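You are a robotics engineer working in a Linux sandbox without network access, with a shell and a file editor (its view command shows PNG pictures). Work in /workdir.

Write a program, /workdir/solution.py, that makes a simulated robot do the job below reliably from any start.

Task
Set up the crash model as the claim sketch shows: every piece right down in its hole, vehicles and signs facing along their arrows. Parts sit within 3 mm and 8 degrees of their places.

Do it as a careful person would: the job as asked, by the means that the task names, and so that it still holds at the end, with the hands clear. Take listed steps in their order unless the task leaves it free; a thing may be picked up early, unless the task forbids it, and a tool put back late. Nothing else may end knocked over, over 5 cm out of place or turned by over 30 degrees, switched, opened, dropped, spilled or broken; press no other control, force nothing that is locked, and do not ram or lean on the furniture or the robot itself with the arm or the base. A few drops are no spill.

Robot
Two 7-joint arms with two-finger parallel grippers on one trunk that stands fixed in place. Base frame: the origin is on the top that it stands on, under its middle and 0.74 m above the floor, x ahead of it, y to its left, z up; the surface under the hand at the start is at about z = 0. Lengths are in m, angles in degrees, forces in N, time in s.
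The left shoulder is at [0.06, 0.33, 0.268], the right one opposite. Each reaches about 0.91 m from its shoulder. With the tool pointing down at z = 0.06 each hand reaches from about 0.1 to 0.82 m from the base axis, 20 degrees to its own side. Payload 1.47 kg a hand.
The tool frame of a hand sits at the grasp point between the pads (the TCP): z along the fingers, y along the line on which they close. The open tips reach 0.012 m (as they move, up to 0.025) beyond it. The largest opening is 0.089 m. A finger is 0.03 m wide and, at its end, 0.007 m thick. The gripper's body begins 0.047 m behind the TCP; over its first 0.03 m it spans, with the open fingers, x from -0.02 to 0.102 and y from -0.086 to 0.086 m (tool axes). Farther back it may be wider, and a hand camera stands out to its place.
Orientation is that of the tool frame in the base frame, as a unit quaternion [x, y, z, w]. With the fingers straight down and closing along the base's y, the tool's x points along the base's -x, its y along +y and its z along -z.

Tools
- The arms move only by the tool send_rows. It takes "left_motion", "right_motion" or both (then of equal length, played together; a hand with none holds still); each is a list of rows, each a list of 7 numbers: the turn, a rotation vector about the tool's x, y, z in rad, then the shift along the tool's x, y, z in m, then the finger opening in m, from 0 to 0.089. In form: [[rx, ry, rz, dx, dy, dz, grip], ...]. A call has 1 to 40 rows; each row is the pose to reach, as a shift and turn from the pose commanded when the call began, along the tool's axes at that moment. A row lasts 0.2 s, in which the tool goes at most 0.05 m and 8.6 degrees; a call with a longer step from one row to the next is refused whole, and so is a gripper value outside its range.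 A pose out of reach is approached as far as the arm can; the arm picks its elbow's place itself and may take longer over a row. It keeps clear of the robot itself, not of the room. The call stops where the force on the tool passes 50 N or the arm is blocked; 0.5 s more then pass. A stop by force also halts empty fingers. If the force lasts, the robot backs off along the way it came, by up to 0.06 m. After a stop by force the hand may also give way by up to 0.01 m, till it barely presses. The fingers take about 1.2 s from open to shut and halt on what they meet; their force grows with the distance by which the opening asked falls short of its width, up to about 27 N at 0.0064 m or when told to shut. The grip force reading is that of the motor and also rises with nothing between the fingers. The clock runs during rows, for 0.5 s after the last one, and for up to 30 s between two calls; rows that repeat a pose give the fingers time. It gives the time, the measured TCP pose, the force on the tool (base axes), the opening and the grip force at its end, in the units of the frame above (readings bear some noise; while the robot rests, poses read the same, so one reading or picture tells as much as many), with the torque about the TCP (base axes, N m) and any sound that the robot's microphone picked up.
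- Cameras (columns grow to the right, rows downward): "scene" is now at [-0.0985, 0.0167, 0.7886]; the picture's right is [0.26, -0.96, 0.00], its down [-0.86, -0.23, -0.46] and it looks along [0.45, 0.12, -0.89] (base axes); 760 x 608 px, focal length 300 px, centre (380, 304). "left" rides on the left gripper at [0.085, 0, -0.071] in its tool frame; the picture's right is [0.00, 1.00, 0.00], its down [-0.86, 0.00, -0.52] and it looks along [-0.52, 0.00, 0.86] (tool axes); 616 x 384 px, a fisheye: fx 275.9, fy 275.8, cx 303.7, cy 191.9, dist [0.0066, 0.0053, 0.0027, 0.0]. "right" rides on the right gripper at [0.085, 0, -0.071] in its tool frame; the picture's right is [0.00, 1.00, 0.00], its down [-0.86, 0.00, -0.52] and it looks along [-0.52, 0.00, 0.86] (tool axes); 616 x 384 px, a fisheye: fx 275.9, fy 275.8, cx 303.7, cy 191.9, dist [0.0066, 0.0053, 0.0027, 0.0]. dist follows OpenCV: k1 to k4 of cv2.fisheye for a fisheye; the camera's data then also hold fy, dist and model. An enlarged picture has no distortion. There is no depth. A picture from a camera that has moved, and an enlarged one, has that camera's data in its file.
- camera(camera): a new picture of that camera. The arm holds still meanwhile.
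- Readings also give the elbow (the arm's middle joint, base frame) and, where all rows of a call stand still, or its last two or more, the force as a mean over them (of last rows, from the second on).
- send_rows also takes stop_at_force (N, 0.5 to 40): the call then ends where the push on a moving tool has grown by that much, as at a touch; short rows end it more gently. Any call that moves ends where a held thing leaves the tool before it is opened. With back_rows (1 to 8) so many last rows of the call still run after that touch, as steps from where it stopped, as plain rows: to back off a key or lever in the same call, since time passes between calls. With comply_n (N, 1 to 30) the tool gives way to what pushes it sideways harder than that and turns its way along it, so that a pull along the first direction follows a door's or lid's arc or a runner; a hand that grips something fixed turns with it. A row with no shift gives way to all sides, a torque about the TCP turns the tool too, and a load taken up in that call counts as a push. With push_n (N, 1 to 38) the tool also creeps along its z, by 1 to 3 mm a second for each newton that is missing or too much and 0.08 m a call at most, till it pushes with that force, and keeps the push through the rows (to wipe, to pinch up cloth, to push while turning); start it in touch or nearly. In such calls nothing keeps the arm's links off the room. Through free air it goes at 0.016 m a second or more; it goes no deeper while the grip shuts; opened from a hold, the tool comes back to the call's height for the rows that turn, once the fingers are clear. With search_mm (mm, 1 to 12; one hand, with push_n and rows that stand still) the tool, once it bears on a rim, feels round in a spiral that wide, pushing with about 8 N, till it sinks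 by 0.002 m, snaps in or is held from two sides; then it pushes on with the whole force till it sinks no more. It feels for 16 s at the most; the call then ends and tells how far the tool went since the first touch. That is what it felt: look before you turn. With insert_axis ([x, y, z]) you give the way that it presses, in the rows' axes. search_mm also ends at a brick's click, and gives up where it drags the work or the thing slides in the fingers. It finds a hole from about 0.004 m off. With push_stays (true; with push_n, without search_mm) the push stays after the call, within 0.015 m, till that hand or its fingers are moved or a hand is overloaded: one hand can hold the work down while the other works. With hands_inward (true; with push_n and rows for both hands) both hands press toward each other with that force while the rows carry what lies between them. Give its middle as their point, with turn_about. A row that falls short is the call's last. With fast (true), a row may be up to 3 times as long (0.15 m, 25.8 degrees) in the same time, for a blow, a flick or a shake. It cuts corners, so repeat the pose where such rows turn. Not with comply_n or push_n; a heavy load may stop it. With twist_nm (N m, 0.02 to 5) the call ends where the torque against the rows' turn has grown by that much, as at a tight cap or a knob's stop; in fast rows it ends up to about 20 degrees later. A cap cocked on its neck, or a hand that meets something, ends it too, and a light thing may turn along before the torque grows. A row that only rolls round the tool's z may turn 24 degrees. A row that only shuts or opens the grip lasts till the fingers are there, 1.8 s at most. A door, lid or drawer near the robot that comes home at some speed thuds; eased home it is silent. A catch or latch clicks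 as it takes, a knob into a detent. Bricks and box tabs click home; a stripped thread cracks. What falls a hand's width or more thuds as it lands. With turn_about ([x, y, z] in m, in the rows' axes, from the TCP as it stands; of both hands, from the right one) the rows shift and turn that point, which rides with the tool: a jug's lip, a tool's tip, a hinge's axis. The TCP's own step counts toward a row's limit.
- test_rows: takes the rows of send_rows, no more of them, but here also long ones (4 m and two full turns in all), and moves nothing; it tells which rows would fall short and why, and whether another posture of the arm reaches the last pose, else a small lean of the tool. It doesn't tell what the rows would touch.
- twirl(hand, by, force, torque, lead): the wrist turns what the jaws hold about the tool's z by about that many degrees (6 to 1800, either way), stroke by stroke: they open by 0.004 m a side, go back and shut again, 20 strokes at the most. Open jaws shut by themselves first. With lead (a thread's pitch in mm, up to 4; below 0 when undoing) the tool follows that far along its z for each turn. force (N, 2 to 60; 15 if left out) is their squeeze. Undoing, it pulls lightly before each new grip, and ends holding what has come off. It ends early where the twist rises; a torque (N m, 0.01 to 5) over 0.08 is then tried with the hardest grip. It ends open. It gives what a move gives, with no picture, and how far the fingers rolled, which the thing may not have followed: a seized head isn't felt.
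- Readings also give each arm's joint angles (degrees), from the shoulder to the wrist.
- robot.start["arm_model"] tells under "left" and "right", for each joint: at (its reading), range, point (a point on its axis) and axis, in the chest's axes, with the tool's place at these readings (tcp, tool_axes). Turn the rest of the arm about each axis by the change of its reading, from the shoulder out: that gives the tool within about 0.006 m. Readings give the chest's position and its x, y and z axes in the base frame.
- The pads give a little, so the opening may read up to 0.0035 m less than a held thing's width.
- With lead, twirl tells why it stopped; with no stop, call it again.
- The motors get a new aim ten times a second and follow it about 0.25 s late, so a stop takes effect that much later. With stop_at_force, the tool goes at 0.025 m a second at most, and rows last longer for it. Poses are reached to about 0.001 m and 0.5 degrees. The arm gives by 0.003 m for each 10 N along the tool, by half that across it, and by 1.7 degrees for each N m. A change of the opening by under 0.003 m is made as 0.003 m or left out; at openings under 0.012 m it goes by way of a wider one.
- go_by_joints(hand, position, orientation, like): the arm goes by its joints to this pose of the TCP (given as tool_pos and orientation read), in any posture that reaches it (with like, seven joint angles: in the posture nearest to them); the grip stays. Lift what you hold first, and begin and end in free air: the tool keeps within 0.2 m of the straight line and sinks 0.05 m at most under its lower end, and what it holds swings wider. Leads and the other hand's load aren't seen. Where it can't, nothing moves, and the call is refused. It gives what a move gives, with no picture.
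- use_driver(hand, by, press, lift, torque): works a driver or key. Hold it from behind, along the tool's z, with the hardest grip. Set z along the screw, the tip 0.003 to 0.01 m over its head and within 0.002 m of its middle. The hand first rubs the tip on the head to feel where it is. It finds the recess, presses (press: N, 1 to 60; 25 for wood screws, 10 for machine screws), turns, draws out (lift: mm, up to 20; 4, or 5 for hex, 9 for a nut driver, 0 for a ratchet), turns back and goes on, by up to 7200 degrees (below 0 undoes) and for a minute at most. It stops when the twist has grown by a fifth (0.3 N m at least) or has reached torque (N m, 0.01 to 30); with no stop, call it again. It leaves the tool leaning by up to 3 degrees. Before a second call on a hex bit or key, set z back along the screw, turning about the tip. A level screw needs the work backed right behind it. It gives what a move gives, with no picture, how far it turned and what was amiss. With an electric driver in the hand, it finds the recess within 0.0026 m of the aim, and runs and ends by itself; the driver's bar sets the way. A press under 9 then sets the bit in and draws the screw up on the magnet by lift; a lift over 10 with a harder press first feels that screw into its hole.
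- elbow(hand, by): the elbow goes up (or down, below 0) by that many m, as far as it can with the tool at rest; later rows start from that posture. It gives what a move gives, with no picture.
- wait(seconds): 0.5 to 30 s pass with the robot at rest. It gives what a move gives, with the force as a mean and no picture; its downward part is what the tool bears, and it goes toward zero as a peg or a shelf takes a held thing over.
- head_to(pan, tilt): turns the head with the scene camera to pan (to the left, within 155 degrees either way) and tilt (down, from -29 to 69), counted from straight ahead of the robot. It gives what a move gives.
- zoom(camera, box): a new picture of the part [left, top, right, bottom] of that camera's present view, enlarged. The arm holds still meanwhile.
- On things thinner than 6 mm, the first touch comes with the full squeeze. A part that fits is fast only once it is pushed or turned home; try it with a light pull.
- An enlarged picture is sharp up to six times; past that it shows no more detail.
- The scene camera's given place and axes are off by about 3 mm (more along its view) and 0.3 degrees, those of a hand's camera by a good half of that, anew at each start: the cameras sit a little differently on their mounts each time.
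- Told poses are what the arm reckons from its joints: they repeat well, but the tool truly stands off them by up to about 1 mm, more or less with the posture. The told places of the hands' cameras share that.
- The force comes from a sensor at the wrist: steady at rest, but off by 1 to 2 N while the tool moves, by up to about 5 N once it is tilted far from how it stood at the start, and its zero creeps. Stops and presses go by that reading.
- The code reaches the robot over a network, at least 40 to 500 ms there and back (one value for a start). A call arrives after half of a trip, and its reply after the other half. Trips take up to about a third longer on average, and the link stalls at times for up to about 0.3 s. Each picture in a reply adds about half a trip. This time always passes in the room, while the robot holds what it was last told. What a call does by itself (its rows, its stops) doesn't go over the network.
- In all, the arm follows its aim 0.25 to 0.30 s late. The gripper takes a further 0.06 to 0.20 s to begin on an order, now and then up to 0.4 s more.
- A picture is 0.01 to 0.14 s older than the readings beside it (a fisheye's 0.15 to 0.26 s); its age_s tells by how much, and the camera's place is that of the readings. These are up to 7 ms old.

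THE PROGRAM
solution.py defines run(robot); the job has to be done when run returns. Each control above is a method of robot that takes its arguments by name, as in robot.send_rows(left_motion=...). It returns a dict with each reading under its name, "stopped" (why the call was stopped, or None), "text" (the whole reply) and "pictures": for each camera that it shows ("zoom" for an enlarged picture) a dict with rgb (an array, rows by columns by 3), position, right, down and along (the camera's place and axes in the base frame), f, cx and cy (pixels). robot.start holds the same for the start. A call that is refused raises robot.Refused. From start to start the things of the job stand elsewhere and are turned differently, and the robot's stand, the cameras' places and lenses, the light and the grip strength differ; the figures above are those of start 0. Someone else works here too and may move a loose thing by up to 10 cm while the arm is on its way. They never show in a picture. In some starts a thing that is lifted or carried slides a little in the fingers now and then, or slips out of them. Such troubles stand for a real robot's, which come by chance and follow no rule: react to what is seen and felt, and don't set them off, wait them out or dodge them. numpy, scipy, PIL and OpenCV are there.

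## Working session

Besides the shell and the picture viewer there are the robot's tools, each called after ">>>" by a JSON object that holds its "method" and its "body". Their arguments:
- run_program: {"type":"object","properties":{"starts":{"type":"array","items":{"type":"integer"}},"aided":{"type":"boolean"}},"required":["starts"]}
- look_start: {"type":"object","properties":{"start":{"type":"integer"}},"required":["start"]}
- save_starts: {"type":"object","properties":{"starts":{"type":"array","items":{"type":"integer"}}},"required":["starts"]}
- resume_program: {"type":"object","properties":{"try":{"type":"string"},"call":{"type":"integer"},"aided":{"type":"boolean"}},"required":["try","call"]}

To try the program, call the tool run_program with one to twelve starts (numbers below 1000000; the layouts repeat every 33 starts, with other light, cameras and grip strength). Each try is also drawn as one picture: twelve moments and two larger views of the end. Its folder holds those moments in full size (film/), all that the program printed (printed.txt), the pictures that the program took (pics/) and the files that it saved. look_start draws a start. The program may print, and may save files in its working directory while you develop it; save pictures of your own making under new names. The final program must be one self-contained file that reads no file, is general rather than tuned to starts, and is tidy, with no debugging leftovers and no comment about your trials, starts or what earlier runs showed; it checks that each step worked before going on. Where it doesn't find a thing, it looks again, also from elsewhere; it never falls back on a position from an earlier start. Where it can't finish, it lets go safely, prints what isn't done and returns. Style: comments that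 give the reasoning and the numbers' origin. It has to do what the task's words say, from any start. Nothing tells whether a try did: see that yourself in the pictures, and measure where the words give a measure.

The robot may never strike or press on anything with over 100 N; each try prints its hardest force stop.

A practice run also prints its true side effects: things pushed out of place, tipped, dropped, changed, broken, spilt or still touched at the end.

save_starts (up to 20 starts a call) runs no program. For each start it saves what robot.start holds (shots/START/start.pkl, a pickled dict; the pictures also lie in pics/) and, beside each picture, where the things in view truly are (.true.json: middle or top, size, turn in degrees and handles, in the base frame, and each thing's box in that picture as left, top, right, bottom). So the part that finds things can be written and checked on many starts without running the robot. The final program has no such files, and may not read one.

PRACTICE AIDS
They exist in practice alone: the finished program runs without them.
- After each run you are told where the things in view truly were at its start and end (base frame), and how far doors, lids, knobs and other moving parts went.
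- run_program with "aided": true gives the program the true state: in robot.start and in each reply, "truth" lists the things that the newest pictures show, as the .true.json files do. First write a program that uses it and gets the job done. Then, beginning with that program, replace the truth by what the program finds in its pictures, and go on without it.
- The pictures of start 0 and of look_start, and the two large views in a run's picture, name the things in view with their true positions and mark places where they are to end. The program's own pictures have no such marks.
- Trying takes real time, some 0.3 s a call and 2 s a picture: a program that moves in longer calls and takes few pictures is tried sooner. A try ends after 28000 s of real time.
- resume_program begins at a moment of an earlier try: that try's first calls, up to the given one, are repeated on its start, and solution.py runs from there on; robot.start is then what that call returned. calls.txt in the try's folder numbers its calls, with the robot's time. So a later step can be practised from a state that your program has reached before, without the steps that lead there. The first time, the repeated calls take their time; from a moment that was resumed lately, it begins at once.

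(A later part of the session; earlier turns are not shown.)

```bash
cd /workdir; cat src/f_world.py src/e_body.py
```

```text
# ---------------------------------------------------------------- what stands where

# The pieces, step by step as the leaflet lists them.
STEPS = [("car", "pickup"), ("van", "bus"), ("marker", "hydrant", "barrel", "barrel"),
         ("stop sign", "stop sign", "speed sign", "school sign"), ("tree", "tree", "lamp")]
KIT = [kind for step in STEPS for kind in step]


class Thing:
    """A shape with its pose, which is None while the thing is lost."""

    def __init__(self, kind, shape, T=None):
        self.kind, self.shape, self.T = kind, shape, T
        self.measured = False       # by a hand camera, from close by, leaving no doubt of kind and heading
        self.place = None           # the Place that it has been checked to sit in
        self.moves, self.failures = 0, 0

    @property
    def centre(self):
        return carry(self.T, self.shape.centre)

    def lose(self):
        self.T, self.measured, self.place = None, False, None


class Place:
    """A piece's pose in a hole of a slab or, with no slab, on level ground. `kind` is what the sketch wants there."""

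    def __init__(self, slab, local, kind=None):
        self.slab, self.local, self.kind = slab, local, kind
        self.drawn = self       # the sketch's own place, of which this may be another heading

    @property
    def T(self):
        return self.slab.T @ self.local if self.slab else self.local

    def headings(self, any_way):
        places = [Place(self.slab, self.local @ quarter, self.kind) for quarter in QUARTER_TURNS[:4 if any_way else 1]]
        for place in places:
            place.drawn = self
        return places


def holes_of(slab):
    return HOLE_POSES if slab.kind == "board" else pose(position=HOLDER_HOLES * MM)


class Block:
    """An obstacle: a box with its upright edges rounded by `disc`, grown all round by `ball`."""

    def __init__(self, T, half, disc=0.0, ball=0.0):
        self.T, self.half, self.disc, self.ball = T, np.array(half, float), disc, ball
        extent = np.abs(T[:3, :3]) @ self.half + ball
        self.bounds = np.concatenate([T[:3, 3] - extent, -T[:3, 3] - extent])

    def distance(self, points):
        """From points, given as three rows."""
        local = np.float32(self.T[:3, :3].T) @ points - np.float32(self.T[:3, 3] @ self.T[:3, :3])[:, None]
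        x, y, z = np.abs(local) - np.float32(self.half - (self.disc, self.disc, 0))[:, None]
        side = np.sqrt(np.maximum(x, 0) ** 2 + np.maximum(y, 0) ** 2) + np.minimum(np.maximum(x, y), 0) - np.float32(self.disc)
        outside = np.sqrt(np.maximum(side, 0) ** 2 + np.maximum(z, 0) ** 2)
        return outside + np.minimum(np.maximum(side, z), 0) - np.float32(self.ball)


def rod(a, b, radius):
    a, b = np.asarray(a, float), np.asarray(b, float)
    return Block(pose(frame_along(unit(b - a)), (a + b) / 2), (0, 0, norm(b - a) / 2), ball=radius)


@lru_cache(None)
def blocks_of(shape):
    """A thing's first three solids and its largest ones, each as a box or a cylinder."""
    if shape in (SKETCH, LEAFLET):
        return [Block(SHEET @ pose(position=(0, 0.148, -0.05)), (0.21, 0.15, 0.05))]
    blocks = []
    for k, solid in enumerate(shape.solids):
        low, high = solid.corners.min(0), solid.corners.max(0)
        half = (high - low) / 2
        if half.min() > MM and (k < 3 or (len(shape.solids) < 8 and solid.hull.volume > 2e-7)):
            radius = norm((solid.corners - (low + high) / 2)[:, :2]).max()
            is_disc = radius < 1.05 * half[:2].min()
            blocks.append(Block(pose(position=(low + high) / 2), half, half[:2].min() * is_disc))
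    return blocks


def clearance(blocks, points, radii=0.0, enough=0.03):
    """Least distance (up to `enough`) from each set of balls (..., n, 3) to some obstacles."""
    least = np.full(points.shape[:-2], enough)
    if not points.size or not blocks:
        return least
    sets = np.ascontiguousarray(points.reshape(-1, *points.shape[-2:]).T, np.float32)
    radii = np.broadcast_to(radii, points.shape[-2])[:, None]
    reach = np.vstack([sets.max(2), -sets.min(2)]) + radii.T + enough
    near = (np.array([block.bounds for block in blocks])[:, :, None] < reach).all(1)        # only these can matter
    for k in np.flatnonzero(near.any(1)):
        distance = blocks[k].distance(sets[:, near[k]].reshape(3, -1)).reshape(-1, sets.shape[2])
        least = np.minimum(least, (distance - radii[near[k]]).min(0).reshape(least.shape))
    return least


TRUNK_BLOCKS = [Block(pose(position=(0, 0, 0.006)), (0.056, 0.056, 0.006), 0.056),
                Block(pose(position=(0.015, 0, 0.045)), (0.05, 0.032, 0.045)), rod((0, 0, 0.06), (-0.14, 0, 0.68), 0.04)]
for _hand in SIDES:
    TRUNK_BLOCKS += [Block(pose(position=shoulder(_hand) * (1, 1, 0) + Z * z), (r, r, h), r)
                     for r, z, h in ((0.064, 0.006, 0.006), (0.05, 0.09, 0.09), (0.08, 0.25, 0.08))]
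    TRUNK_BLOCKS.append(Block(pose(position=(-0.005, shoulder(_hand)[1], 0.04)), (0.03, 0.03, 0.04)))        # its plugs
# As test_rows tells, the robot keeps its grippers out of a ball and a column at each pedestal.
KEPT_FREE = [Block(pose(position=(x, shoulder(hand)[1], 0.058)), (0, 0, height), ball=0.071)
             for hand in SIDES for x, height in ((0.077, 0), (0.06, 0.11))]


class World:
    def __init__(self):
        self.board = Thing("board", BOARD)
        self.holders = [Thing("holder", HOLDER), Thing("holder", HOLDER)]
        self.sketch, self.leaflet = Thing("sketch", SKETCH), Thing("leaflet", LEAFLET)
        self.pieces = [Thing(kind, SHAPES[kind]) for kind in KIT]
        self.places = []
        self.middle = 0.0       # y of the desk's middle

    def known(self, but=()):
        things = [self.board, *self.holders, self.sketch, self.leaflet, *self.pieces]
        return [thing for thing in things if thing.T is not None and thing not in but]

    def slabs(self):
        return [slab for slab in (self.board, *self.holders) if slab.T is not None]

    def ground(self, but=None):
        return Ground([(slab.shape, slab.T) for slab in self.slabs() if slab is not but])

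    def slab_under(self, point):
        return next((slab for slab in self.slabs() if Ground([(slab.shape, slab.T)]).height(point[None])[0] > 0), None)

    def free_places(self, kind):
        taken = [piece.place for piece in self.pieces]
        return [place for place in self.places if place.kind == kind and place not in taken]

    def on_desk(self, points):
        """Which points are over the part of the desk that lies before the stands."""
        inside = (points[:, 0] > -0.05) & (points[:, 0] < 0.64) & (np.abs(points[:, 1] - self.middle) < 0.62)
        inside &= clearance(TRUNK_BLOCKS, points[:, None]) > 4 * MM
        for stand in (self.sketch, self.leaflet):
            if stand.T is not None:
                local = carry(inverse(stand.T), points)
                inside &= (np.abs(local[:, 0]) > 0.225) | (local[:, 1] < 0.55 * local[:, 2])
        return inside

    def obstacles(self, but=()):
        """The things on the desk, the desk, the counter to its right, and what stands behind it."""
        edge = self.middle - 0.6
        room = [((0, 0, -1), (2, 2, 1)), ((1.8, 0, 0), (1, 2, 1)), ((0, edge - 1, 0), (2, 1, 0.17)),
                ((0, edge - 1.08, 0), (2, 1, 0.36))]
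        return [Block(pose(position=middle), half) for middle, half in room] + self.blocks(self.known(but))

    def blocks(self, things, but=None):
        """Things as obstacles; a piece not yet seen from close by is given 3 mm more."""
        return [Block(thing.T @ part.T, part.half, part.disc, 3 * MM * (thing in self.pieces and not thing.measured))
                for thing in things if thing.T is not None and thing is not but for part in blocks_of(thing.shape)]

    def shift(self, slab, T):
        """Gives a slab a new pose; what stands on it goes along."""
        for piece in self.pieces:
            if piece.T is not None and self.slab_under(piece.centre) is slab:
                piece.T = T @ inverse(slab.T) @ piece.T
        slab.T = T


def flat_pose(thing, x, y, yaw):
    height = {"board": BOARD_TOP, "holder": HOLDER_TOP}.get(thing.kind, 0.0)
    return pose(about(Z, yaw), np.stack(np.broadcast_arrays(x, y, height), -1))


def fit_flat(view, thing, T, reaches, doubt=0.02):
    """Fits the board, a holder or a stand, which all stand level, to its edges."""
    level = flat_pose(thing, *T[:2, 3], yaw_of(T))
    prior = stiffness([doubt, doubt, doubt / 10], [0.3 * DEG, 0.3 * DEG, doubt / 0.25])
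    return fit_edges(thing.shape, T, view, prior, reaches, level)


def find_flat(view, thing, ground):
    """Searches the free desk for the board, a holder or a stand; gives a pose and its edge share."""
    shape = LEAFLET_AND_DESK if thing.kind == "leaflet" else thing.shape
    if thing.kind in ("board", "holder"):
        xs, yaws = np.arange(0.1, 0.55, 0.025), np.arange(0, 360, 10)
    else:        # a stand faces the robot from the back of the desk
        xs, yaws = np.arange(0.36, 0.7, 0.02), np.arange(-120, -59, 6)
    poses = flat_pose(thing, *grid(xs, np.arange(-0.7, 0.71, 0.025), yaws * DEG).T)
    pixels, _ = view.project(poses[:, :3, 3])
    in_view = (np.abs(pixels / view.size - 0.5) < 0.7).all(1)
    poses = poses[in_view & (ground.height(poses[:, :3, 3], -0.06 * (thing.kind == "holder")) == 0)]
    if not len(poses):
        return None, 0.0
    px = MM * view.f / np.median(norm(poses[:, :3, 3] - view.origin))

    def score(poses, mm):
        if thing.kind == "holder":
            return view.holder_score(poses, 3 * mm * MM)
        return view.colour_score(shape, poses, round(mm * px))

    scores, fits = score(poses, 6), []
    for _ in range(6):
        T = poses[np.argmax(scores)]
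        scores[(norm(poses[:, :3, 3] - T[:3, 3]) < 0.04) & (angle_between(poses, T) < 20 * DEG)] = -np.inf
        T, _ = climb(partial(score, mm=2), shape, T, [0.012, 0.012, 0], [0, 0, 4 * DEG], rounds=4)
        T, share = fit_flat(view, thing, T, [int(np.clip(mm * px, 3, 24)) for mm in (14, 8, 4, 2)])
        fits.append((share ** 2 * score(T[None], 2)[0], T, share))
    return max(fits, key=lambda fit: fit[0])[1:]


def colour_cast(view, board_pose):
    """Gains that even out a camera's colour cast and brightness, from the board's greys; None if too few show."""
    points = grid(np.arange(-175, 176, 5.0), np.arange(-130, 131, 5.0), (0,)) * MM
    paint = BOARD.colours[BOARD.cast(points + Z * 0.01, -Z)[1]]
    seen, shows = view.sample(carry(board_pose, points))
    usable = shows & np.isin(paint, [COLOUR_INDEX[name] for name in ("road", "paving", "white")]) & (seen.max(1) < 235)
    if usable.sum() < 100:
        return None
    ratios = np.log(np.array(list(COLOURS.values()))[paint[usable]] / (seen[usable] + 1))
    brightness = np.percentile(ratios.mean(1), 65)        # glare brightens a part of the board
    return np.exp(np.median(ratios - ratios.mean(1, keepdims=True), 0) + np.clip(brightness, -0.25, 0.25))


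def read_sketch(view, T, board):
    """The places that the sketch shows, or None if any symbol or arrow is in doubt.

    Each symbol is tried on each hole in each heading. Its merit is by how much it matches the
    picture better than the bare map does; the kit is then matched to the holes as a whole.
    """
    palette, plain = np.array(list(COLOURS.values()), float), Shape(printed(street_map(*MAP_COLOURS)))

    def bare(points):
        return palette[np.minimum(plain.colours[plain.cast(points + Z * 0.01, -Z)[1]], UNKNOWN - 1)]

    everywhere = grid(np.arange(-175, 176, 5.0), np.arange(-130, 131, 5.0), (0,)) * MM
    seen, shows = view.sample(carry(T @ MAP, everywhere))
    if shows.mean() < 0.9:
        return None
    gain = np.median(bare(everywhere)[shows] / (seen[shows] + 1), 0)
    merits, matches = {}, {}
    for kind in set(KIT):
        points, colours = symbol(kind)
        on_map = carry(HOLE_POSES[:, None] @ QUARTER_TURNS, points).reshape(-1, 3)
        seen = gain * np.vstack([view.sample(carry(T @ MAP, part))[0] for part in np.array_split(on_map, 10)])
        drawn = np.minimum(norm(seen.reshape(len(HOLES), 4, -1, 3) - palette[colours]), 90)
        blank = np.minimum(norm(seen - bare(on_map)), 90).reshape(drawn.shape)
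        merits[kind], matches[kind] = (blank - drawn).sum(2), (drawn < 60).mean(2)
    places = []
    for k, hole in zip(*linear_sum_assignment([merits[kind].max(1) for kind in KIT], maximize=True)):
        kind = KIT[k]
        order = np.argsort(-merits[kind][hole])
        lead = merits[kind][hole, order[0]] - merits[kind][hole, order[1]]
        log("read", kind, HOLES[hole], order[0], "match %.2f lead %.0f" % (matches[kind][hole, order[0]], lead))  #dbg
        if matches[kind][hole, order[0]] < 0.5 or (not is_round(kind) and lead < 1500):        # an arrow's head gives 5000
            return None
        places.append(Place(board, HOLE_POSES[hole] @ QUARTER_TURNS[order[0]], kind))
    return places


def printed_side(view, T):
    """1 if a sign's lettering is where this pose has it, -1 if it is on the other side, 0 if that doesn't show."""
    towards = unit(carry(inverse(T), view.origin) - Z * 52 * MM)[0]
    face = grid((2.6 * np.sign(towards),), np.arange(-7, 7.1, 0.5), np.arange(48, 56.1, 0.5)) * MM
    colours, shows = view.sample(carry(T, face))
    if abs(towards) < 0.25 or shows.mean() < 0.9:
        return 0
    brightness, plane = np.log(colours[:, 1] + 12), np.column_stack([face[:, 1:], np.ones(len(face))])
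    rough = np.std(brightness - plane @ np.linalg.lstsq(plane, brightness, rcond=None)[0])
    view.rough = rough  #dbg
    return int(np.sign(towards)) * (int(rough > 0.06) - int(rough < 0.035))        # grain alone gives about 0.015


class Sighting:
    """A pose in which a kind of piece may show in a view, fitted to the edges there."""

    def __init__(self, view, kind, ground, T):
        self.view, self.kind = view, kind
        self.T, self.share = settle(view, kind, ground, T)
        self.plain = kind not in SIGNS        # whether the view leaves no doubt which way it faces
        if kind in SIGNS:
            front = printed_side(view, self.T)
            self.plain = front != 0
            if front < 0:
                self.T, self.share = settle(view, kind, ground, self.T @ HALF_TURN)
        self.centre = carry(self.T, SHAPES[kind].centre)
        self.gap = ground.gap_below(SHAPES[kind])(self.T)[0]
        self.weigh()

    def weigh(self):
        """Trust runs from 0 to 1: the edges must fit, the colours agree, and the piece rest on something.

        Of two rivals for the same pixels, the one that explains more of them has the higher merit.
        """
        evidence, area = evidence_for(self.view, self.kind, self.T)
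        colours = np.clip(0.2 + 0.7 * evidence + 3 * max(self.share - 0.7, 0), 0, 1)        # glare spoils colours, not edges
        self.trust = self.share * colours / (1 + (self.gap / (9 * MM)) ** 4)
        self.merit = self.trust ** 2 * max(evidence + 0.5, 0.1) * area


def drawn_to_colours(view, kind, T, shift=4 * MM, spin=6 * DEG):
    """A pose moved to where the piece's colours are; they reach farther than its edges do."""
    px = view.f / norm(T[:3, 3] - view.origin)
    for scale in (1, 0.4):
        score = partial(view.colour_score, SHAPES[kind], blur=round(0.35 * shift * scale * px))
        T = climb(score, SHAPES[kind], T, scale * shift * np.array([1, 1, 0.2]), scale * spin)[0]
    return T


def polished(sighting, ground):
    """Tries again from near a sighting that fits only in part, as when windows are matched one too far along."""
    view, kind = sighting.view, sighting.kind
    for _ in range(3):
        if not 0.25 < sighting.share < 0.8:
            break
        steps = [step * MM * X for step in (-10, -4, 4, 10) * (kind in VEHICLES)] + [0 * X]
        starts = [drawn_to_colours(view, kind, sighting.T)] + [sighting.T @ pose(position=step) for step in steps]
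        best = max((Sighting(view, kind, ground, T) for T in starts), key=lambda other: other.merit)
        if best.merit < 1.05 * sighting.merit:
            break
        sighting = best
    return sighting


def with_rivals(sighting, ground):
    """A sighting and, for a vehicle or a sign seen edge on, the half-turned poses that have much the same outline."""
    kind, rivals = sighting.kind, []
    if not sighting.plain:
        rivals.append(Sighting(sighting.view, kind, ground, sighting.T @ HALF_TURN))
    if kind in VEHICLES and sighting.trust > 0.25:
        for axis in sighting.T[:3, :3].T:
            T = nudged(sighting.T, np.concatenate([0 * axis, np.pi * axis]), sighting.centre)
            rivals.append(Sighting(sighting.view, kind, ground, shifted(T, -Z * ground.gap_below(SHAPES[kind])(T)[0])))
        rivals.append(polished(max(rivals, key=lambda rival: rival.merit), ground))
    return [polished(sighting, ground) if sighting.trust > 0.25 else sighting, *rivals]


def sightings(view, kind, ground, allowed, any_way=False, count=4):
    found = []
    for pixel in peaks(view, kind, allowed, count):
        options = guesses(view, kind, ground, pixel, any_way, 5 if any_way else 4)
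        fitted = [Sighting(view, kind, ground, T) for T, score in options
                  if score > 0.5 * options[0][1] and evidence_for(view, kind, T)[0] > 0.25]
        if fitted:
            found += with_rivals(max(fitted, key=lambda sighting: sighting.merit), ground) + fitted
    return [sighting for sighting in found if allowed(sighting.centre[None])[0]]


def evidence_for(view, kind, T):
    """The mean colour evidence over the area within a piece's outline (what is hidden gives none), and that area."""
    shape = SHAPES[kind]
    centre = carry(T, shape.centre)
    area = shape.aspect(int(np.argmax(DIRECTIONS @ (T[:3, :3].T @ (view.origin - centre)))))[2]
    return view.colour_score(shape, T[None])[0] / (area * (view.f / view.project(centre)[1]) ** 2), area


# ---------------------------------------------------------------- the robot's body

SIDES = {"left": 1, "right": -1}
# Links and joint ranges of the arms, as robot.start["arm_model"] tells them.
UPPER_ARM, FOREARM, HAND = np.array([[0.0525, 0, 0.293], [-0.0775, 0, 0.3425], [-0.076, 0, 0.2468]])
JOINT_LOW = np.radians([-175, -116, -175, -3, -175, -95, -175])
JOINT_HIGH = np.radians([175, 118, 175, 181, 175, 178, 175])
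CAMERA = pose(np.column_stack([Y, unit([-0.856, 0, -0.517]), unit([-0.517, 0, 0.856])]), (0.085, 0, -0.071))
FULLY_OPEN = 0.0889


def shoulder(hand):
    return np.array([0.06, 0.33 * SIDES[hand], 0.268])


def about(axis, angles):
    return turn(np.multiply.outer(angles, axis))


def forward(hand, q):
    """Tool poses for rows of joint angles, and the balls (centres, radii) that enclose the arm's links."""
    s, q = -SIDES[hand], np.asarray(q).T
    R2 = about(Z, s * q[0]) @ about(Y, q[1])
    R3 = R2 @ about(Z, s * q[2])
    R4 = R3 @ about(Y, q[3])
    R6 = R4 @ about(Z, s * q[4]) @ about(Y, q[5])
    elbow = shoulder(hand) + R3 @ UPPER_ARM
    wrist = elbow + R4 @ FOREARM
    tool = pose(R6 @ about(Z, s * q[6] + np.pi), wrist + R6 @ HAND)
    balls = [shoulder(hand) + R2 @ Z * d for d in (0.08, 0.14, 0.2)] + [elbow]
    balls += [elbow + R4 @ (FOREARM[0], 0, d) for d in np.arange(0.04, 0.31, 0.05)] + [wrist]
    balls += [carry(tool, -Z * d) for d in (0.27, 0.235, 0.2, 0.165)]
    return tool, np.stack(balls, -2)


# Radii of these balls: upper arm, elbow, forearm, wrist, and the hand's shank.
LINK_RADII = np.array([0.075] * 3 + [0.085] + [0.055] * 6 + [0.07] + [0.045] * 4)
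BEYOND_ELBOW = np.s_[4:]


def arm_postures(hand, T):
    """All joint angles that reach a tool pose, with the last joint in steps of 3 degrees.

    That joint fixes the wrist's place, its distance the elbow's bend, and the wrist's cross axis,
    which stands square to the forearm, the plane of the arm.
    """
    s = -SIDES[hand]
    q7 = np.radians(np.arange(-171, 172, 3))
    R6 = T[:3, :3] @ about(Z, -s * q7 - np.pi)
    span = T[:3, 3] - R6 @ HAND - shoulder(hand)
    bend = (norm(span) ** 2 - UPPER_ARM @ UPPER_ARM - FOREARM @ FOREARM) / (2 * norm(UPPER_ARM) * norm(FOREARM))
    q4 = np.arccos(np.clip(bend, -1, 1)) + np.arctan2(*UPPER_ARM[::2]) - np.arctan2(*FOREARM[::2])
    E = about(Y, q4)
    own, line, cross_axis = unit(UPPER_ARM + E @ FOREARM), unit(span), R6[:, :, 1]
    own_side = np.cross(Y, own)
    along = (cross_axis * line).sum(1)
    square = cross_axis - along[:, None] * line
    cosine = -(E[:, :, 2] * own).sum(1) * along / ((E[:, :, 2] * own_side).sum(1) * norm(square) + 1e-12)
    possible = (np.abs(bend) < 0.98) & (np.abs(cosine) < 1)
    found = []
    for swing, lean in product((1, -1), repeat=2):
        sine = swing * np.sqrt(np.maximum(1 - cosine ** 2, 0))
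        side = cosine[:, None] * unit(square) + sine[:, None] * np.cross(line, unit(square))
        R3 = np.stack([side, np.cross(line, side), line], 2) @ np.stack([own_side, 0 * own + Y, own], 1)
        M = np.swapaxes(R3 @ E, 1, 2) @ R6
        found.append(np.column_stack([
            s * np.arctan2(lean * R3[:, 1, 2], lean * R3[:, 0, 2]), lean * np.arccos(np.clip(R3[:, 2, 2], -1, 1)),
            s * np.arctan2(lean * R3[:, 2, 1], -lean * R3[:, 2, 0]), q4,
            s * np.arctan2(-M[:, 0, 1], M[:, 1, 1]), np.arctan2(-M[:, 2, 0], M[:, 2, 2]), q7])[possible])
    q = np.vstack(found)
    return q[((q > JOINT_LOW + 6 * DEG) & (q < JOINT_HIGH - 6 * DEG)).all(1)]


def fingertip(opening):
    """How far the tips reach beyond the TCP: the fingers swing on 55 mm links."""
    return np.sqrt(0.055 ** 2 - (0.035465 - (FULLY_OPEN - opening) / 2) ** 2) - 0.03004


PAD_WIDTH, PAD_LENGTH, PAD_CORNER = 30 * MM, 39 * MM, 4 * MM


def finger_parts(opening):
    """Pads first, then their links (mm, tool frame), as measured from pictures."""
    y, tip = opening / 2 / MM, fingertip(opening) / MM
    pad = np.vstack([lathe((4, 0), sides=12)[:, :2] + (x, tip - 4) for x in (-11, 11)] + [grid((-15, 15), (tip - 39,))])

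    def link(half, *joints):
        discs = np.vstack([lathe((r, 0), sides=8)[:, :2] + (at_y, at_z) for at_y, at_z, r in joints])
        return prism(discs, (-half, half))[:, [1, 0, 2]]

    root, knee, knuckle = (y + 11, tip - 46, 8), (y + 25, tip - 61, 7), (0.73 * y + 47, tip - 80, 7)
    finger = [prism(pad, (y, y + 7)), box((-8, 8), (y + 7, y + 13), (tip - 48, tip - 10)), link(8, root, knee),
              link(7, knee, knuckle), link(14, root, (20, -72, 8)), link(7, knuckle, (35, -85, 8))]
    return [("black", part * (1, side, 1)) for part in finger for side in (1, -1)]


HAND_PARTS = [("white", np.vstack([box((-22, 22), (-50, 50), (-47,)), box((-33, 33), (-50, 50), (-110,)), lathe((38, -150))])),
              ("black", box((-55, -30), (-15, 15), (-120, -80))), ("black", box((70, 102), (-22, 22), (-100, -65))),
              ("black", np.vstack([box((30, 40), (-15, 15), (-130, -115)), box((80, 90), (-15, 15), (-105, -90))]))]


@lru_cache(None)
def gripper_shape(opening_mm, with_camera):
    return Shape(finger_parts(opening_mm * MM) + HAND_PARTS[:4 if with_camera else 1])


@lru_cache(None)
def gripper_balls(opening_mm, fine):
    """Points on the gripper's edges and faces (or just its corners), and the room that each is to have."""
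    points, room = [], []
    for k, solid in enumerate(gripper_shape(opening_mm, True).solids):
        pitch, margin = (4 * MM, 0) if k < 4 else (9 * MM, 2 * MM) if k < 12 else (11 * MM, 6 * MM)
        skin = solid.corners
        if fine:
            inner = grid(*(np.linspace(a, b, int((b - a) / pitch) + 2) for a, b in zip(skin.min(0), skin.max(0))))
            depth = (inner @ solid.planes[:, :3].T + solid.planes[:, 3]).max(1)
            skin = np.vstack([skin, solid.edge_points(pitch)[:, :3], inner[(depth < 1e-5) & (depth > -pitch / 2)]])
        skin = skin[np.unique(np.round(skin / (0.6 * pitch if k > 1 else MM)), axis=0, return_index=True)[1]]
        points.append(skin)
        room.append(np.full(len(skin), margin))
    return np.vstack(points), np.concatenate(room)


def arm_shape(hand, q):
    """The arm's links and its shoulder's housing as white solids, for what they hide in a picture."""
    skins = (forward(hand, q)[1][:, None] + 1.1 * LINK_RADII[:, None, None] * sphere(20)) / MM
    links = [skins[list(link)].reshape(-1, 3) for link in ((0, 2), (2, 3), (3, 4), (4, 9), (10, 11), (11, 14))]
    drum = lathe((60, -115), (60, 115), sides=10) @ frame_along(about(Z, -SIDES[hand] * q[0]) @ Y).T
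    housing = np.vstack([shoulder(hand) / MM + drum, skins[:2].mean((0, 1)) + 0.8 * drum])
    return Shape([("white", points) for points in (*links, housing)])


# The arms' pedestals and the head's mast, which leans back to the scene camera.
PEDESTALS = [("white", lathe(*rings) + (60, y, 0)) for y in (330, -330)
             for rings in (((64, 0), (64, 12)), ((47, 0), (47, 170)), ((75, 170), (85, 270), (60, 335)))]
MAST = [("grey", lathe((56, 0), (56, 12))), ("black", box((-35, 65), (-32, 32), (0, 90))),
        ("grey", np.vstack([box((-30, 30), (-25, 25), (60,)), box((-170, -110), (-25, 25), (680,))]))]
TRUNK = Shape(PEDESTALS + MAST)
```

```bash
cd /workdir; cat src/j_job.py src/z_run.py; cat dev/t57.py dev/t58.py
```

```text
# ---------------------------------------------------------------- doing the job

TROUBLES = Setback, ValueError      # numpy raises the latter where a picture leaves nothing to fit or to choose from
MOST_TRIES = 12     # moves and failures, for each piece
MOST_FAILURES = 40  # in the whole job
PUSH = 8            # N: enough to slide a peg down its chamfer, too little to move a piece in the fingers
GIVE = 0.4 * MM     # how far the arm and its motors yield to each N
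# Where to try a peg that misses its hole: along the camera's sight, which is least sure, and across.
# The chamfer finds the hole from 1.5 mm off.
TRIALS = np.array([(0, 0), (2, 0), (-2, 0), (4, 0), (-4, 0), (0, 2), (0, -2)]) * MM


class Job:
    def __init__(self, robot):
        self.world = World()
        self.rig = Rig(robot, self.world)
        self.survey, self.planner = Survey(self.rig), Planner(self.rig)

    def work(self):
        self.survey.take_stock()
        for _ in range(4):
            while sum(piece.failures for piece in self.world.pieces) < MOST_FAILURES and self.move_next():
                pass
            log("REVIEW t=%.0f" % self.rig.state["time_s"])  #dbg
            with suppress(*TROUBLES):
                self.survey.review()
            if all(piece.place for piece in self.world.pieces):
                return
            for arm in self.rig.arms.values():        # from the parking pose, and with more room, they may be reached
                arm.ruled_out, arm.stuck = [], False

    def options(self):
        """Pieces, each with a way to plan its move, in the order of preference.

        The leaflet's steps are taken in order. Where a step's pieces are hemmed in, their neighbours are
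        set aside or they are hauled out; only if that doesn't help does a later step come first.
        """
        waiting = [piece for piece in self.world.pieces
                   if piece.T is not None and not piece.place and piece.moves + piece.failures < MOST_TRIES]
        for step in STEPS:
            due = [piece for piece in waiting if piece.kind in step]
            yield from ((piece, self.planner.home) for piece in due)
            if due:
                spots = np.array([piece.centre for piece in due]
                                 + [place.T[:3, 3] for piece in due for place in self.world.free_places(piece.kind)])
                distances = {piece: norm(piece.centre - spots).min() for piece in waiting if piece not in due}
                yield from ((piece, partial(self.planner.away, spots=spots)) for piece in sorted(distances, key=distances.get)
                            if distances[piece] < ELBOW_ROOM and piece.moves + piece.failures < 2)
                yield from ((piece, self.planner.haul) for piece in due if self.planner.is_hemmed_in(piece))
        yield from ((piece, partial(self.planner.home, anyhow=True)) for piece in waiting)

    def move_next(self):
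        """Makes the first move that can be planned; tells whether there was one."""
        for piece, choose in self.options():
            try:
                plan = choose(piece)
                if plan is None:
                    log("no plan for", piece.kind)  #dbg
                    continue
                log("MOVE", describe(plan), "t=%.0f" % self.rig.state["time_s"])  #dbg
                plan = self.approach(plan, choose)
                if plan:
                    self.pick(plan)
                    self.put(plan.arm, choose)
            except TROUBLES as setback:
                log("SETBACK", repr(setback), "" if isinstance(setback, Setback) else __import__("traceback").format_exc())  #dbg
                piece.failures += 1
                self.free_hands()
                with suppress(*TROUBLES):
                    self.survey.complete()
            return True
        return False

    def free_hands(self):
        """Lays down what a hand still holds: on a free spot if it can, else straight below."""
        for arm in self.rig.arms.values():
            if arm.load:
                with suppress(*TROUBLES):
                    self.put(arm, self.planner.down)
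            if arm.load:
                piece = arm.load
                arm.line(shifted(arm.aim, -Z * piece.centre[2]), step=0.01, stop_at_force=3)
                self.let_go(arm)
                piece.lose()

    def approach(self, plan, choose):
        """Looks at the piece from just before the grip, till the plan holds for what is seen there.

        Gives that plan, or None if the piece turns out to be in its place.
        """
        piece = plan.piece
        for attempt in range(8):
            arm, tool = plan.arm, piece.T @ plan.grip
            arm.other.park()
            try:
                arm.travel(backed(tool, STANDOFF), plan.width + 2 * TO_TAKE, then=[tool, shifted(tool, Z * 0.045)])
            except NoWay:
                log("  no way")  #dbg
                if attempt > 1:        # it may be the arm's present place that is at fault
                    arm.park()
                arm = None
            else:
                view = self.survey.close_up(arm, piece)
                self.survey.refit_slabs(view)
                if not self.survey.examine(piece, view):
                    self.survey.give_up_on(piece)
                    raise Setback(f"the {piece.kind} is not where it was")
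                compare(self.rig, piece)  #dbg
                if piece.place:
                    return None
                if not piece.measured and piece.failures < 2:
                    raise Setback(f"the {piece.kind} has to be seen from another side")
                if attempt > 1 and are_near(tool, piece.T @ plan.grip, 0.12):        # each look may favour the other plan
                    return plan
            plan = choose(piece)
            if plan is None:
                break
            log("  replan", describe(plan))  #dbg
            if plan.arm is arm and are_near(arm.aim, backed(piece.T @ plan.grip, STANDOFF)):
                return plan
        raise Setback(f"there is no grip on the {piece.kind}")

    def pick(self, plan):
        arm, piece = plan.arm, plan.piece
        tool, opening = piece.T @ plan.grip, plan.width + 2 * TO_TAKE
        seated = self.world.ground().seated(piece.T)
        arm.line(backed(tool, STANDOFF - 0.015), opening)
        arrived = arm.line(tool, stop_at_force=6) or norm((arm.tool - tool)[:3, 3]) < 2.5 * MM
        if arrived:
            arm.fingers(0)
        log("  gripped", arrived, "gap %.1f of %.1f" % (arm.gap / MM, plan.width / MM), "off", (arm.tool - tool)[:3, 3] / MM)  #dbg
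        if not arrived or arm.gap < 2 * MM or (abs(arm.gap - plan.width) > 3.5 * MM and not plan.rough):
            arm.fingers(opening)
            arm.line(backed(tool, STANDOFF), step=0.02)
            raise Setback(f"the {piece.kind} didn't come between the pads")
        piece.moves, piece.measured = piece.moves + 1, piece.measured and not plan.rough
        # The pads centre the piece between them; along them it stays where it was.
        arm.hold(piece, shifted(inverse(plan.grip), (inverse(arm.tool) @ tool)[:3, 3] * (1, 0, 1)))
        if not arm.line(shifted(arm.aim, Z * 0.015), stop_at_force=12):
            self.ease_out(arm)
        arm.line(shifted(arm.aim, Z * 0.03), step=0.02)
        arm.check_load()
        view = self.survey.close_up(arm, piece, 0.015)
        # It rested on known ground a moment ago, so its height in the fingers is what is known best.
        yaws = np.arange(0, 90, 15) * DEG if is_round(piece.kind) and not seated else [0]
        self.measure_load(arm, view, (1.2 * MM, 0.4 * MM, 0.5 * MM), yaws)

    def ease_out(self, arm):
        """Draws a peg straight up out of a hole, giving way sideways so that the slab isn't dragged."""
        arm.check_load()
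        arm.line(shifted(arm.aim, Z * 0.014), step=0.003, comply_n=1)
        arm.aim = arm.tool

    def measure_load(self, arm, view, spread=(0.6 * MM, 0.4 * MM, 2 * MM), yaws=()):
        """Measures how the piece sits in the fingers; tells whether it has slid much.

        `spread` is the doubt along the pads, across them and in height: by default, that of sliding down.
        `yaws` are turns about its axis to try for a round piece, which only its peg gives away.
        """
        piece, before = arm.load, arm.tool @ arm.held
        self.rig.expect(view, piece)
        across = arm.tool[:3, 1]
        along = unit(np.cross(across, Z))
        axes, reaches = np.column_stack([along, across, np.cross(along, across)]), view.reaches(piece.centre, 2, 1.2, 0.6, 0.4)

        def fit(T, spread, pitch):
            prior = stiffness(spread, (DEG, pitch, DEG), axes)
            if is_round(piece.kind):        # it can roll between the pads, and tip over the line where they touch
                prior[3:, 3:] = stiffness(1, (pitch, pitch, (8 if len(yaws) else 1) * DEG), T[:3, :3])[3:, 3:]
            return fit_edges(piece.shape, T, view, prior, reaches)

        starts = [before @ pose(turn(Z * yaw)) for yaw in (yaws if len(yaws) else [0])]
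        fits = [fit(T, spread, 2 * DEG) for T in starts]
        T, share = max(fits, key=lambda fitted: fitted[1])
        if len(yaws) > 1:  #dbg
            log("    yaws", ["%.0f:%.2f" % (turn_of((inverse(before) @ f[0])[:3, :3])[2] / DEG % 90, f[1]) for f in fits])  #dbg
        for poor, sweep in ((0.68, 30), (0.55, 90)):        # the poorer the fit, the farther it may have swung between the pads
            if share < poor:
                pitches = np.arange(-sweep, sweep + 1, 6) * DEG
                slides = grid(np.arange(-12, 13, 2) * MM, (0,), np.arange(-20, 9, 2) * MM, (0,), pitches, (0,))
                poses = nudged(T, slides @ np.kron(np.eye(2), axes.T), carry(arm.tool, Z * 8 * MM))
                scores = view.colour_score(piece.shape, poses, round(view.reaches(piece.centre, 0.7)[0]))
                scores -= 0.1 * scores.max() * (norm(slides[:, :3] / (0.01, 1, 0.02)) + np.abs(slides[:, 4]) / (sweep * DEG))
                fits = [fit(poses[k], (2 * MM, 0.5 * MM, 3 * MM), 5 * DEG) for k in np.argsort(-scores)[:40:5]]
                best = max(fits, key=lambda fitted: fitted[1])
                log("    searched %d: %.2f -> %.2f" % (sweep, share, best[1]))  #dbg
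                if best[1] > max(share + 0.1, poor + 0.07):
                    T, share = best
        arm.hold_is_known = share > 0.45
        log("  in hand: share %.2f moved" % share, (T - before)[:3, 3] @ axes / MM, turn_of(T[:3, :3] @ before[:3, :3].T) @ axes / DEG)  #dbg
        arm.hold(piece, inverse(arm.tool) @ T)
        compare(self.rig, piece)  #dbg
        return norm((T - before)[:3, 3]) > 3 * MM or norm((T - before)[:3, 2]) > 5 * DEG

    def put(self, arm, choose):
        """Carries the held piece to the place that `choose` plans for it, leaves it there and checks that."""
        piece = arm.load
        place = self.carry_over(arm, choose)
        if place.slab:
            self.insert(arm, place)
        else:
            arm.line(shifted(place.T, Z * 0.045) @ inverse(arm.held), step=0.02)
            arm.line(shifted(place.T, Z * 0.008) @ inverse(arm.held), stop_at_force=5)
            arm.line(shifted(place.T, Z * -0.003) @ inverse(arm.held), step=0.002, stop_at_force=3)
        arm.check_load()
        self.let_go(arm)
        view = self.rig.look(arm.hand, piece.centre, 750)
        self.survey.refit_slabs(view)
        if not (place.slab and self.survey.accept(piece, place, view)) and not self.survey.examine(piece, view):
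            self.survey.give_up_on(piece)
            raise Setback(f"the {piece.kind} didn't stay")
        compare(self.rig, piece)  #dbg

    def carry_over(self, arm, choose):
        """Carries the held piece over a place, till the plan holds for what is seen there; gives that place."""
        piece, checked = arm.load, False
        for _ in range(8):
            plan = choose(piece)
            if plan is None:
                break
            log("  put", describe(plan))  #dbg
            place, tool = plan.place, plan.place.T @ plan.grip
            arm.other.park()
            try:
                arm.travel(shifted(tool, Z * HOVER), then=[tool, backed(tool, STANDOFF)])
            except NoWay:
                log("  no way")  #dbg
                continue
            view = self.rig.look(arm.hand, (piece.centre + place.T[:3, 3]) / 2, 450)
            slid = self.measure_load(arm, view)
            if place.slab and not arm.hold_is_known and piece.failures < 3:
                raise Setback(f"it doesn't show how the {piece.kind} is held")
            if place.slab and not self.survey.refit(place.slab, view, 8 * MM) and not checked:
                self.survey.check_furnishings()        # it has been moved, or glare hides its print
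                checked = True
            elif not slid:
                return place
        raise Setback(f"there is no place for the {piece.kind}")

    def insert(self, arm, place):
        """Pushes the peg into its hole, giving way sideways. How deep it goes tells whether it is in."""
        piece, sense = arm.load, 1

        def over(height, offset=0 * Z):
            return shifted(place.T, offset + Z * (PEG_LENGTH + height)) @ inverse(arm.held)

        arm.line(over(0.05), step=0.03)
        for trial, (along, across) in enumerate(TRIALS):
            if not arm.line(over(12 * MM), stop_at_force=6):
                break
            arm.check_load()
            view = self.rig.look(arm.hand, piece.T[:3, 3], 650)
            if self.measure_load(arm, view) and not Search(self.rig, piece).best([place]):
                break        # it has slid so that the gripper would meet something
            if not self.survey.refit(place.slab, view, 3 * MM) and trial > 2:        # from so low, glare may hide its print
                break
            sight = unit((piece.T[:3, 3] - view.origin) * (1, 1, 0))
            arm.line(over(3 * MM, sense * along * sight + across * np.cross(Z, sight)), stop_at_force=5)
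            left = self.push(arm, place, PUSH, rock=trial > 0 and is_round(piece.kind))
            if 3.5 * MM < left < 8.3 * MM:        # the chamfer is in, but the peg binds
                left = self.push(arm, place, 1.25 * PUSH, rock=True)
            if left < -3 * MM:        # deeper than it can go: it has slid in the fingers, in the hole or beside it
                if self.survey.sits_in(piece, place, self.rig.look(arm.hand, place.T[:3, 3], 650)):
                    return
                arm.hold(piece, inverse(arm.tool) @ shifted(piece.T, Z * (PEG_LENGTH - left)))
            elif left < 6 * MM:        # so far in, it can't fall out, and it drops home once it is let go
                return
            if trial == 0:        # a peg that lands late is nearer to the camera than it seemed, so it fell short
                sense = 1 if left < PEG_LENGTH else -1
            self.ease_out(arm)
        arm.line(shifted(arm.aim, Z * 0.04), step=0.02)
        raise Setback(f"the {piece.kind} won't go in")

    def push(self, arm, place, force, rock):
        """Pushes straight down, perhaps rocking about the peg, then eases off; gives the depth still to go."""
        piece = arm.load
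        twists = np.array([0] * 6 + [2, 4, 6, 8, 4, 0, -2, -4, -6, -8, -4, 0, 0] if rock else [0] * 10) * DEG
        before = piece.T  #dbg
        poses = nudged(arm.aim, twists[:, None] * [0, 0, 0, 0, 0, 1 if is_round(piece.kind) else 0.4], piece.T[:3, 3])
        arm.send(poses, push_n=force, comply_n=1, insert_axis=(-arm.aim[2, :3]).tolist())
        left, pressed = (piece.T - place.T)[2, 3], arm.tool
        log("  pushed: left %.1f" % (left / MM), "drift", (piece.T - before)[:3, 3] / MM, turn_of(piece.T[:3, :3] @ before[:3, :3].T) / DEG, "force", self.rig.state[arm.hand + "_contact_force"])  #dbg
        arm.aim = shifted(pressed, -Z * force * GIVE)
        arm.line(pressed)
        log("    eased", (arm.tool - pressed)[:3, 3] / MM, self.rig.state[arm.hand + "_contact_force"])  #dbg
        arm.check_load()
        return left

    def let_go(self, arm):
        arm.load = None
        arm.fingers(arm.gap + 2 * TO_LET_GO)
        arm.line(backed(arm.aim, STANDOFF), step=0.02)


def run(robot):
    job = Job(robot)
    try:
        job.work()
    except TROUBLES as setback:
        print("Stopped:", setback)
    with suppress(*TROUBLES):
        job.free_hands()
        job.survey.park()
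    undone = [piece.kind for piece in job.world.pieces if not piece.place]
    log("END", undone, job.rig.state["time_s"])  #dbg
    print("Not in place: " + ", ".join(undone) if undone else "The model is set up.")
exec(open('/workdir/dev/plib.py').read())
ims=[]
for n in (10,44):
  rig,v=restore('023_start12',n); w=rig.world
  w.pieces[2].lose(); rig.expect(v)
  S=sorted(sightings(v,'van',w.ground(),w.on_desk),key=lambda s:-s.trust)[:2]
  for s in S: print(n,s.trust,s.share,evidence_for(v,'van',s.T),s.centre,s.gap)
  ims.append(wire(v,v.body+[(SHAPES['van'],s.T) for s in S[:1]]))
cv2.imwrite('v/m.png',np.hstack(ims[:2]))
exec(open('/workdir/dev/simplan.py').read().split("if __name__")[0])
exec(open('/workdir/dev/plib.py').read())
rig,v=at('023_start12',119); w=rig.world; P=Planner(rig); p=w.pieces[11]; T0=p.T.copy(); print(T0.round(3))
print([(q.kind,q.T[:3,3].round(3)) for q in w.pieces if q.T is not None and not q.place])
rests=postures(p.kind,False); print(rests[:,2].round(3))
for dz in (-0.7,0,0.7):
  for tilt in (-3,-1.5,0,1.5):
    ax=unit(np.cross(Z,T0[:3,2])); p.T=nudged(T0,np.array([0,0,dz*MM,*(ax*-tilt*DEG)]),carry(T0,p.shape.centre))
    t=time.time(); r=Search(rig,p).best(P.own_places(p)); print(dz,tilt,'up %.3f'%p.T[2,2],'gap %.1f'%(w.ground().gap_below(p.shape)(p.T)[0]/MM),r and describe(r),'%.1fs'%(time.time()-t))
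```

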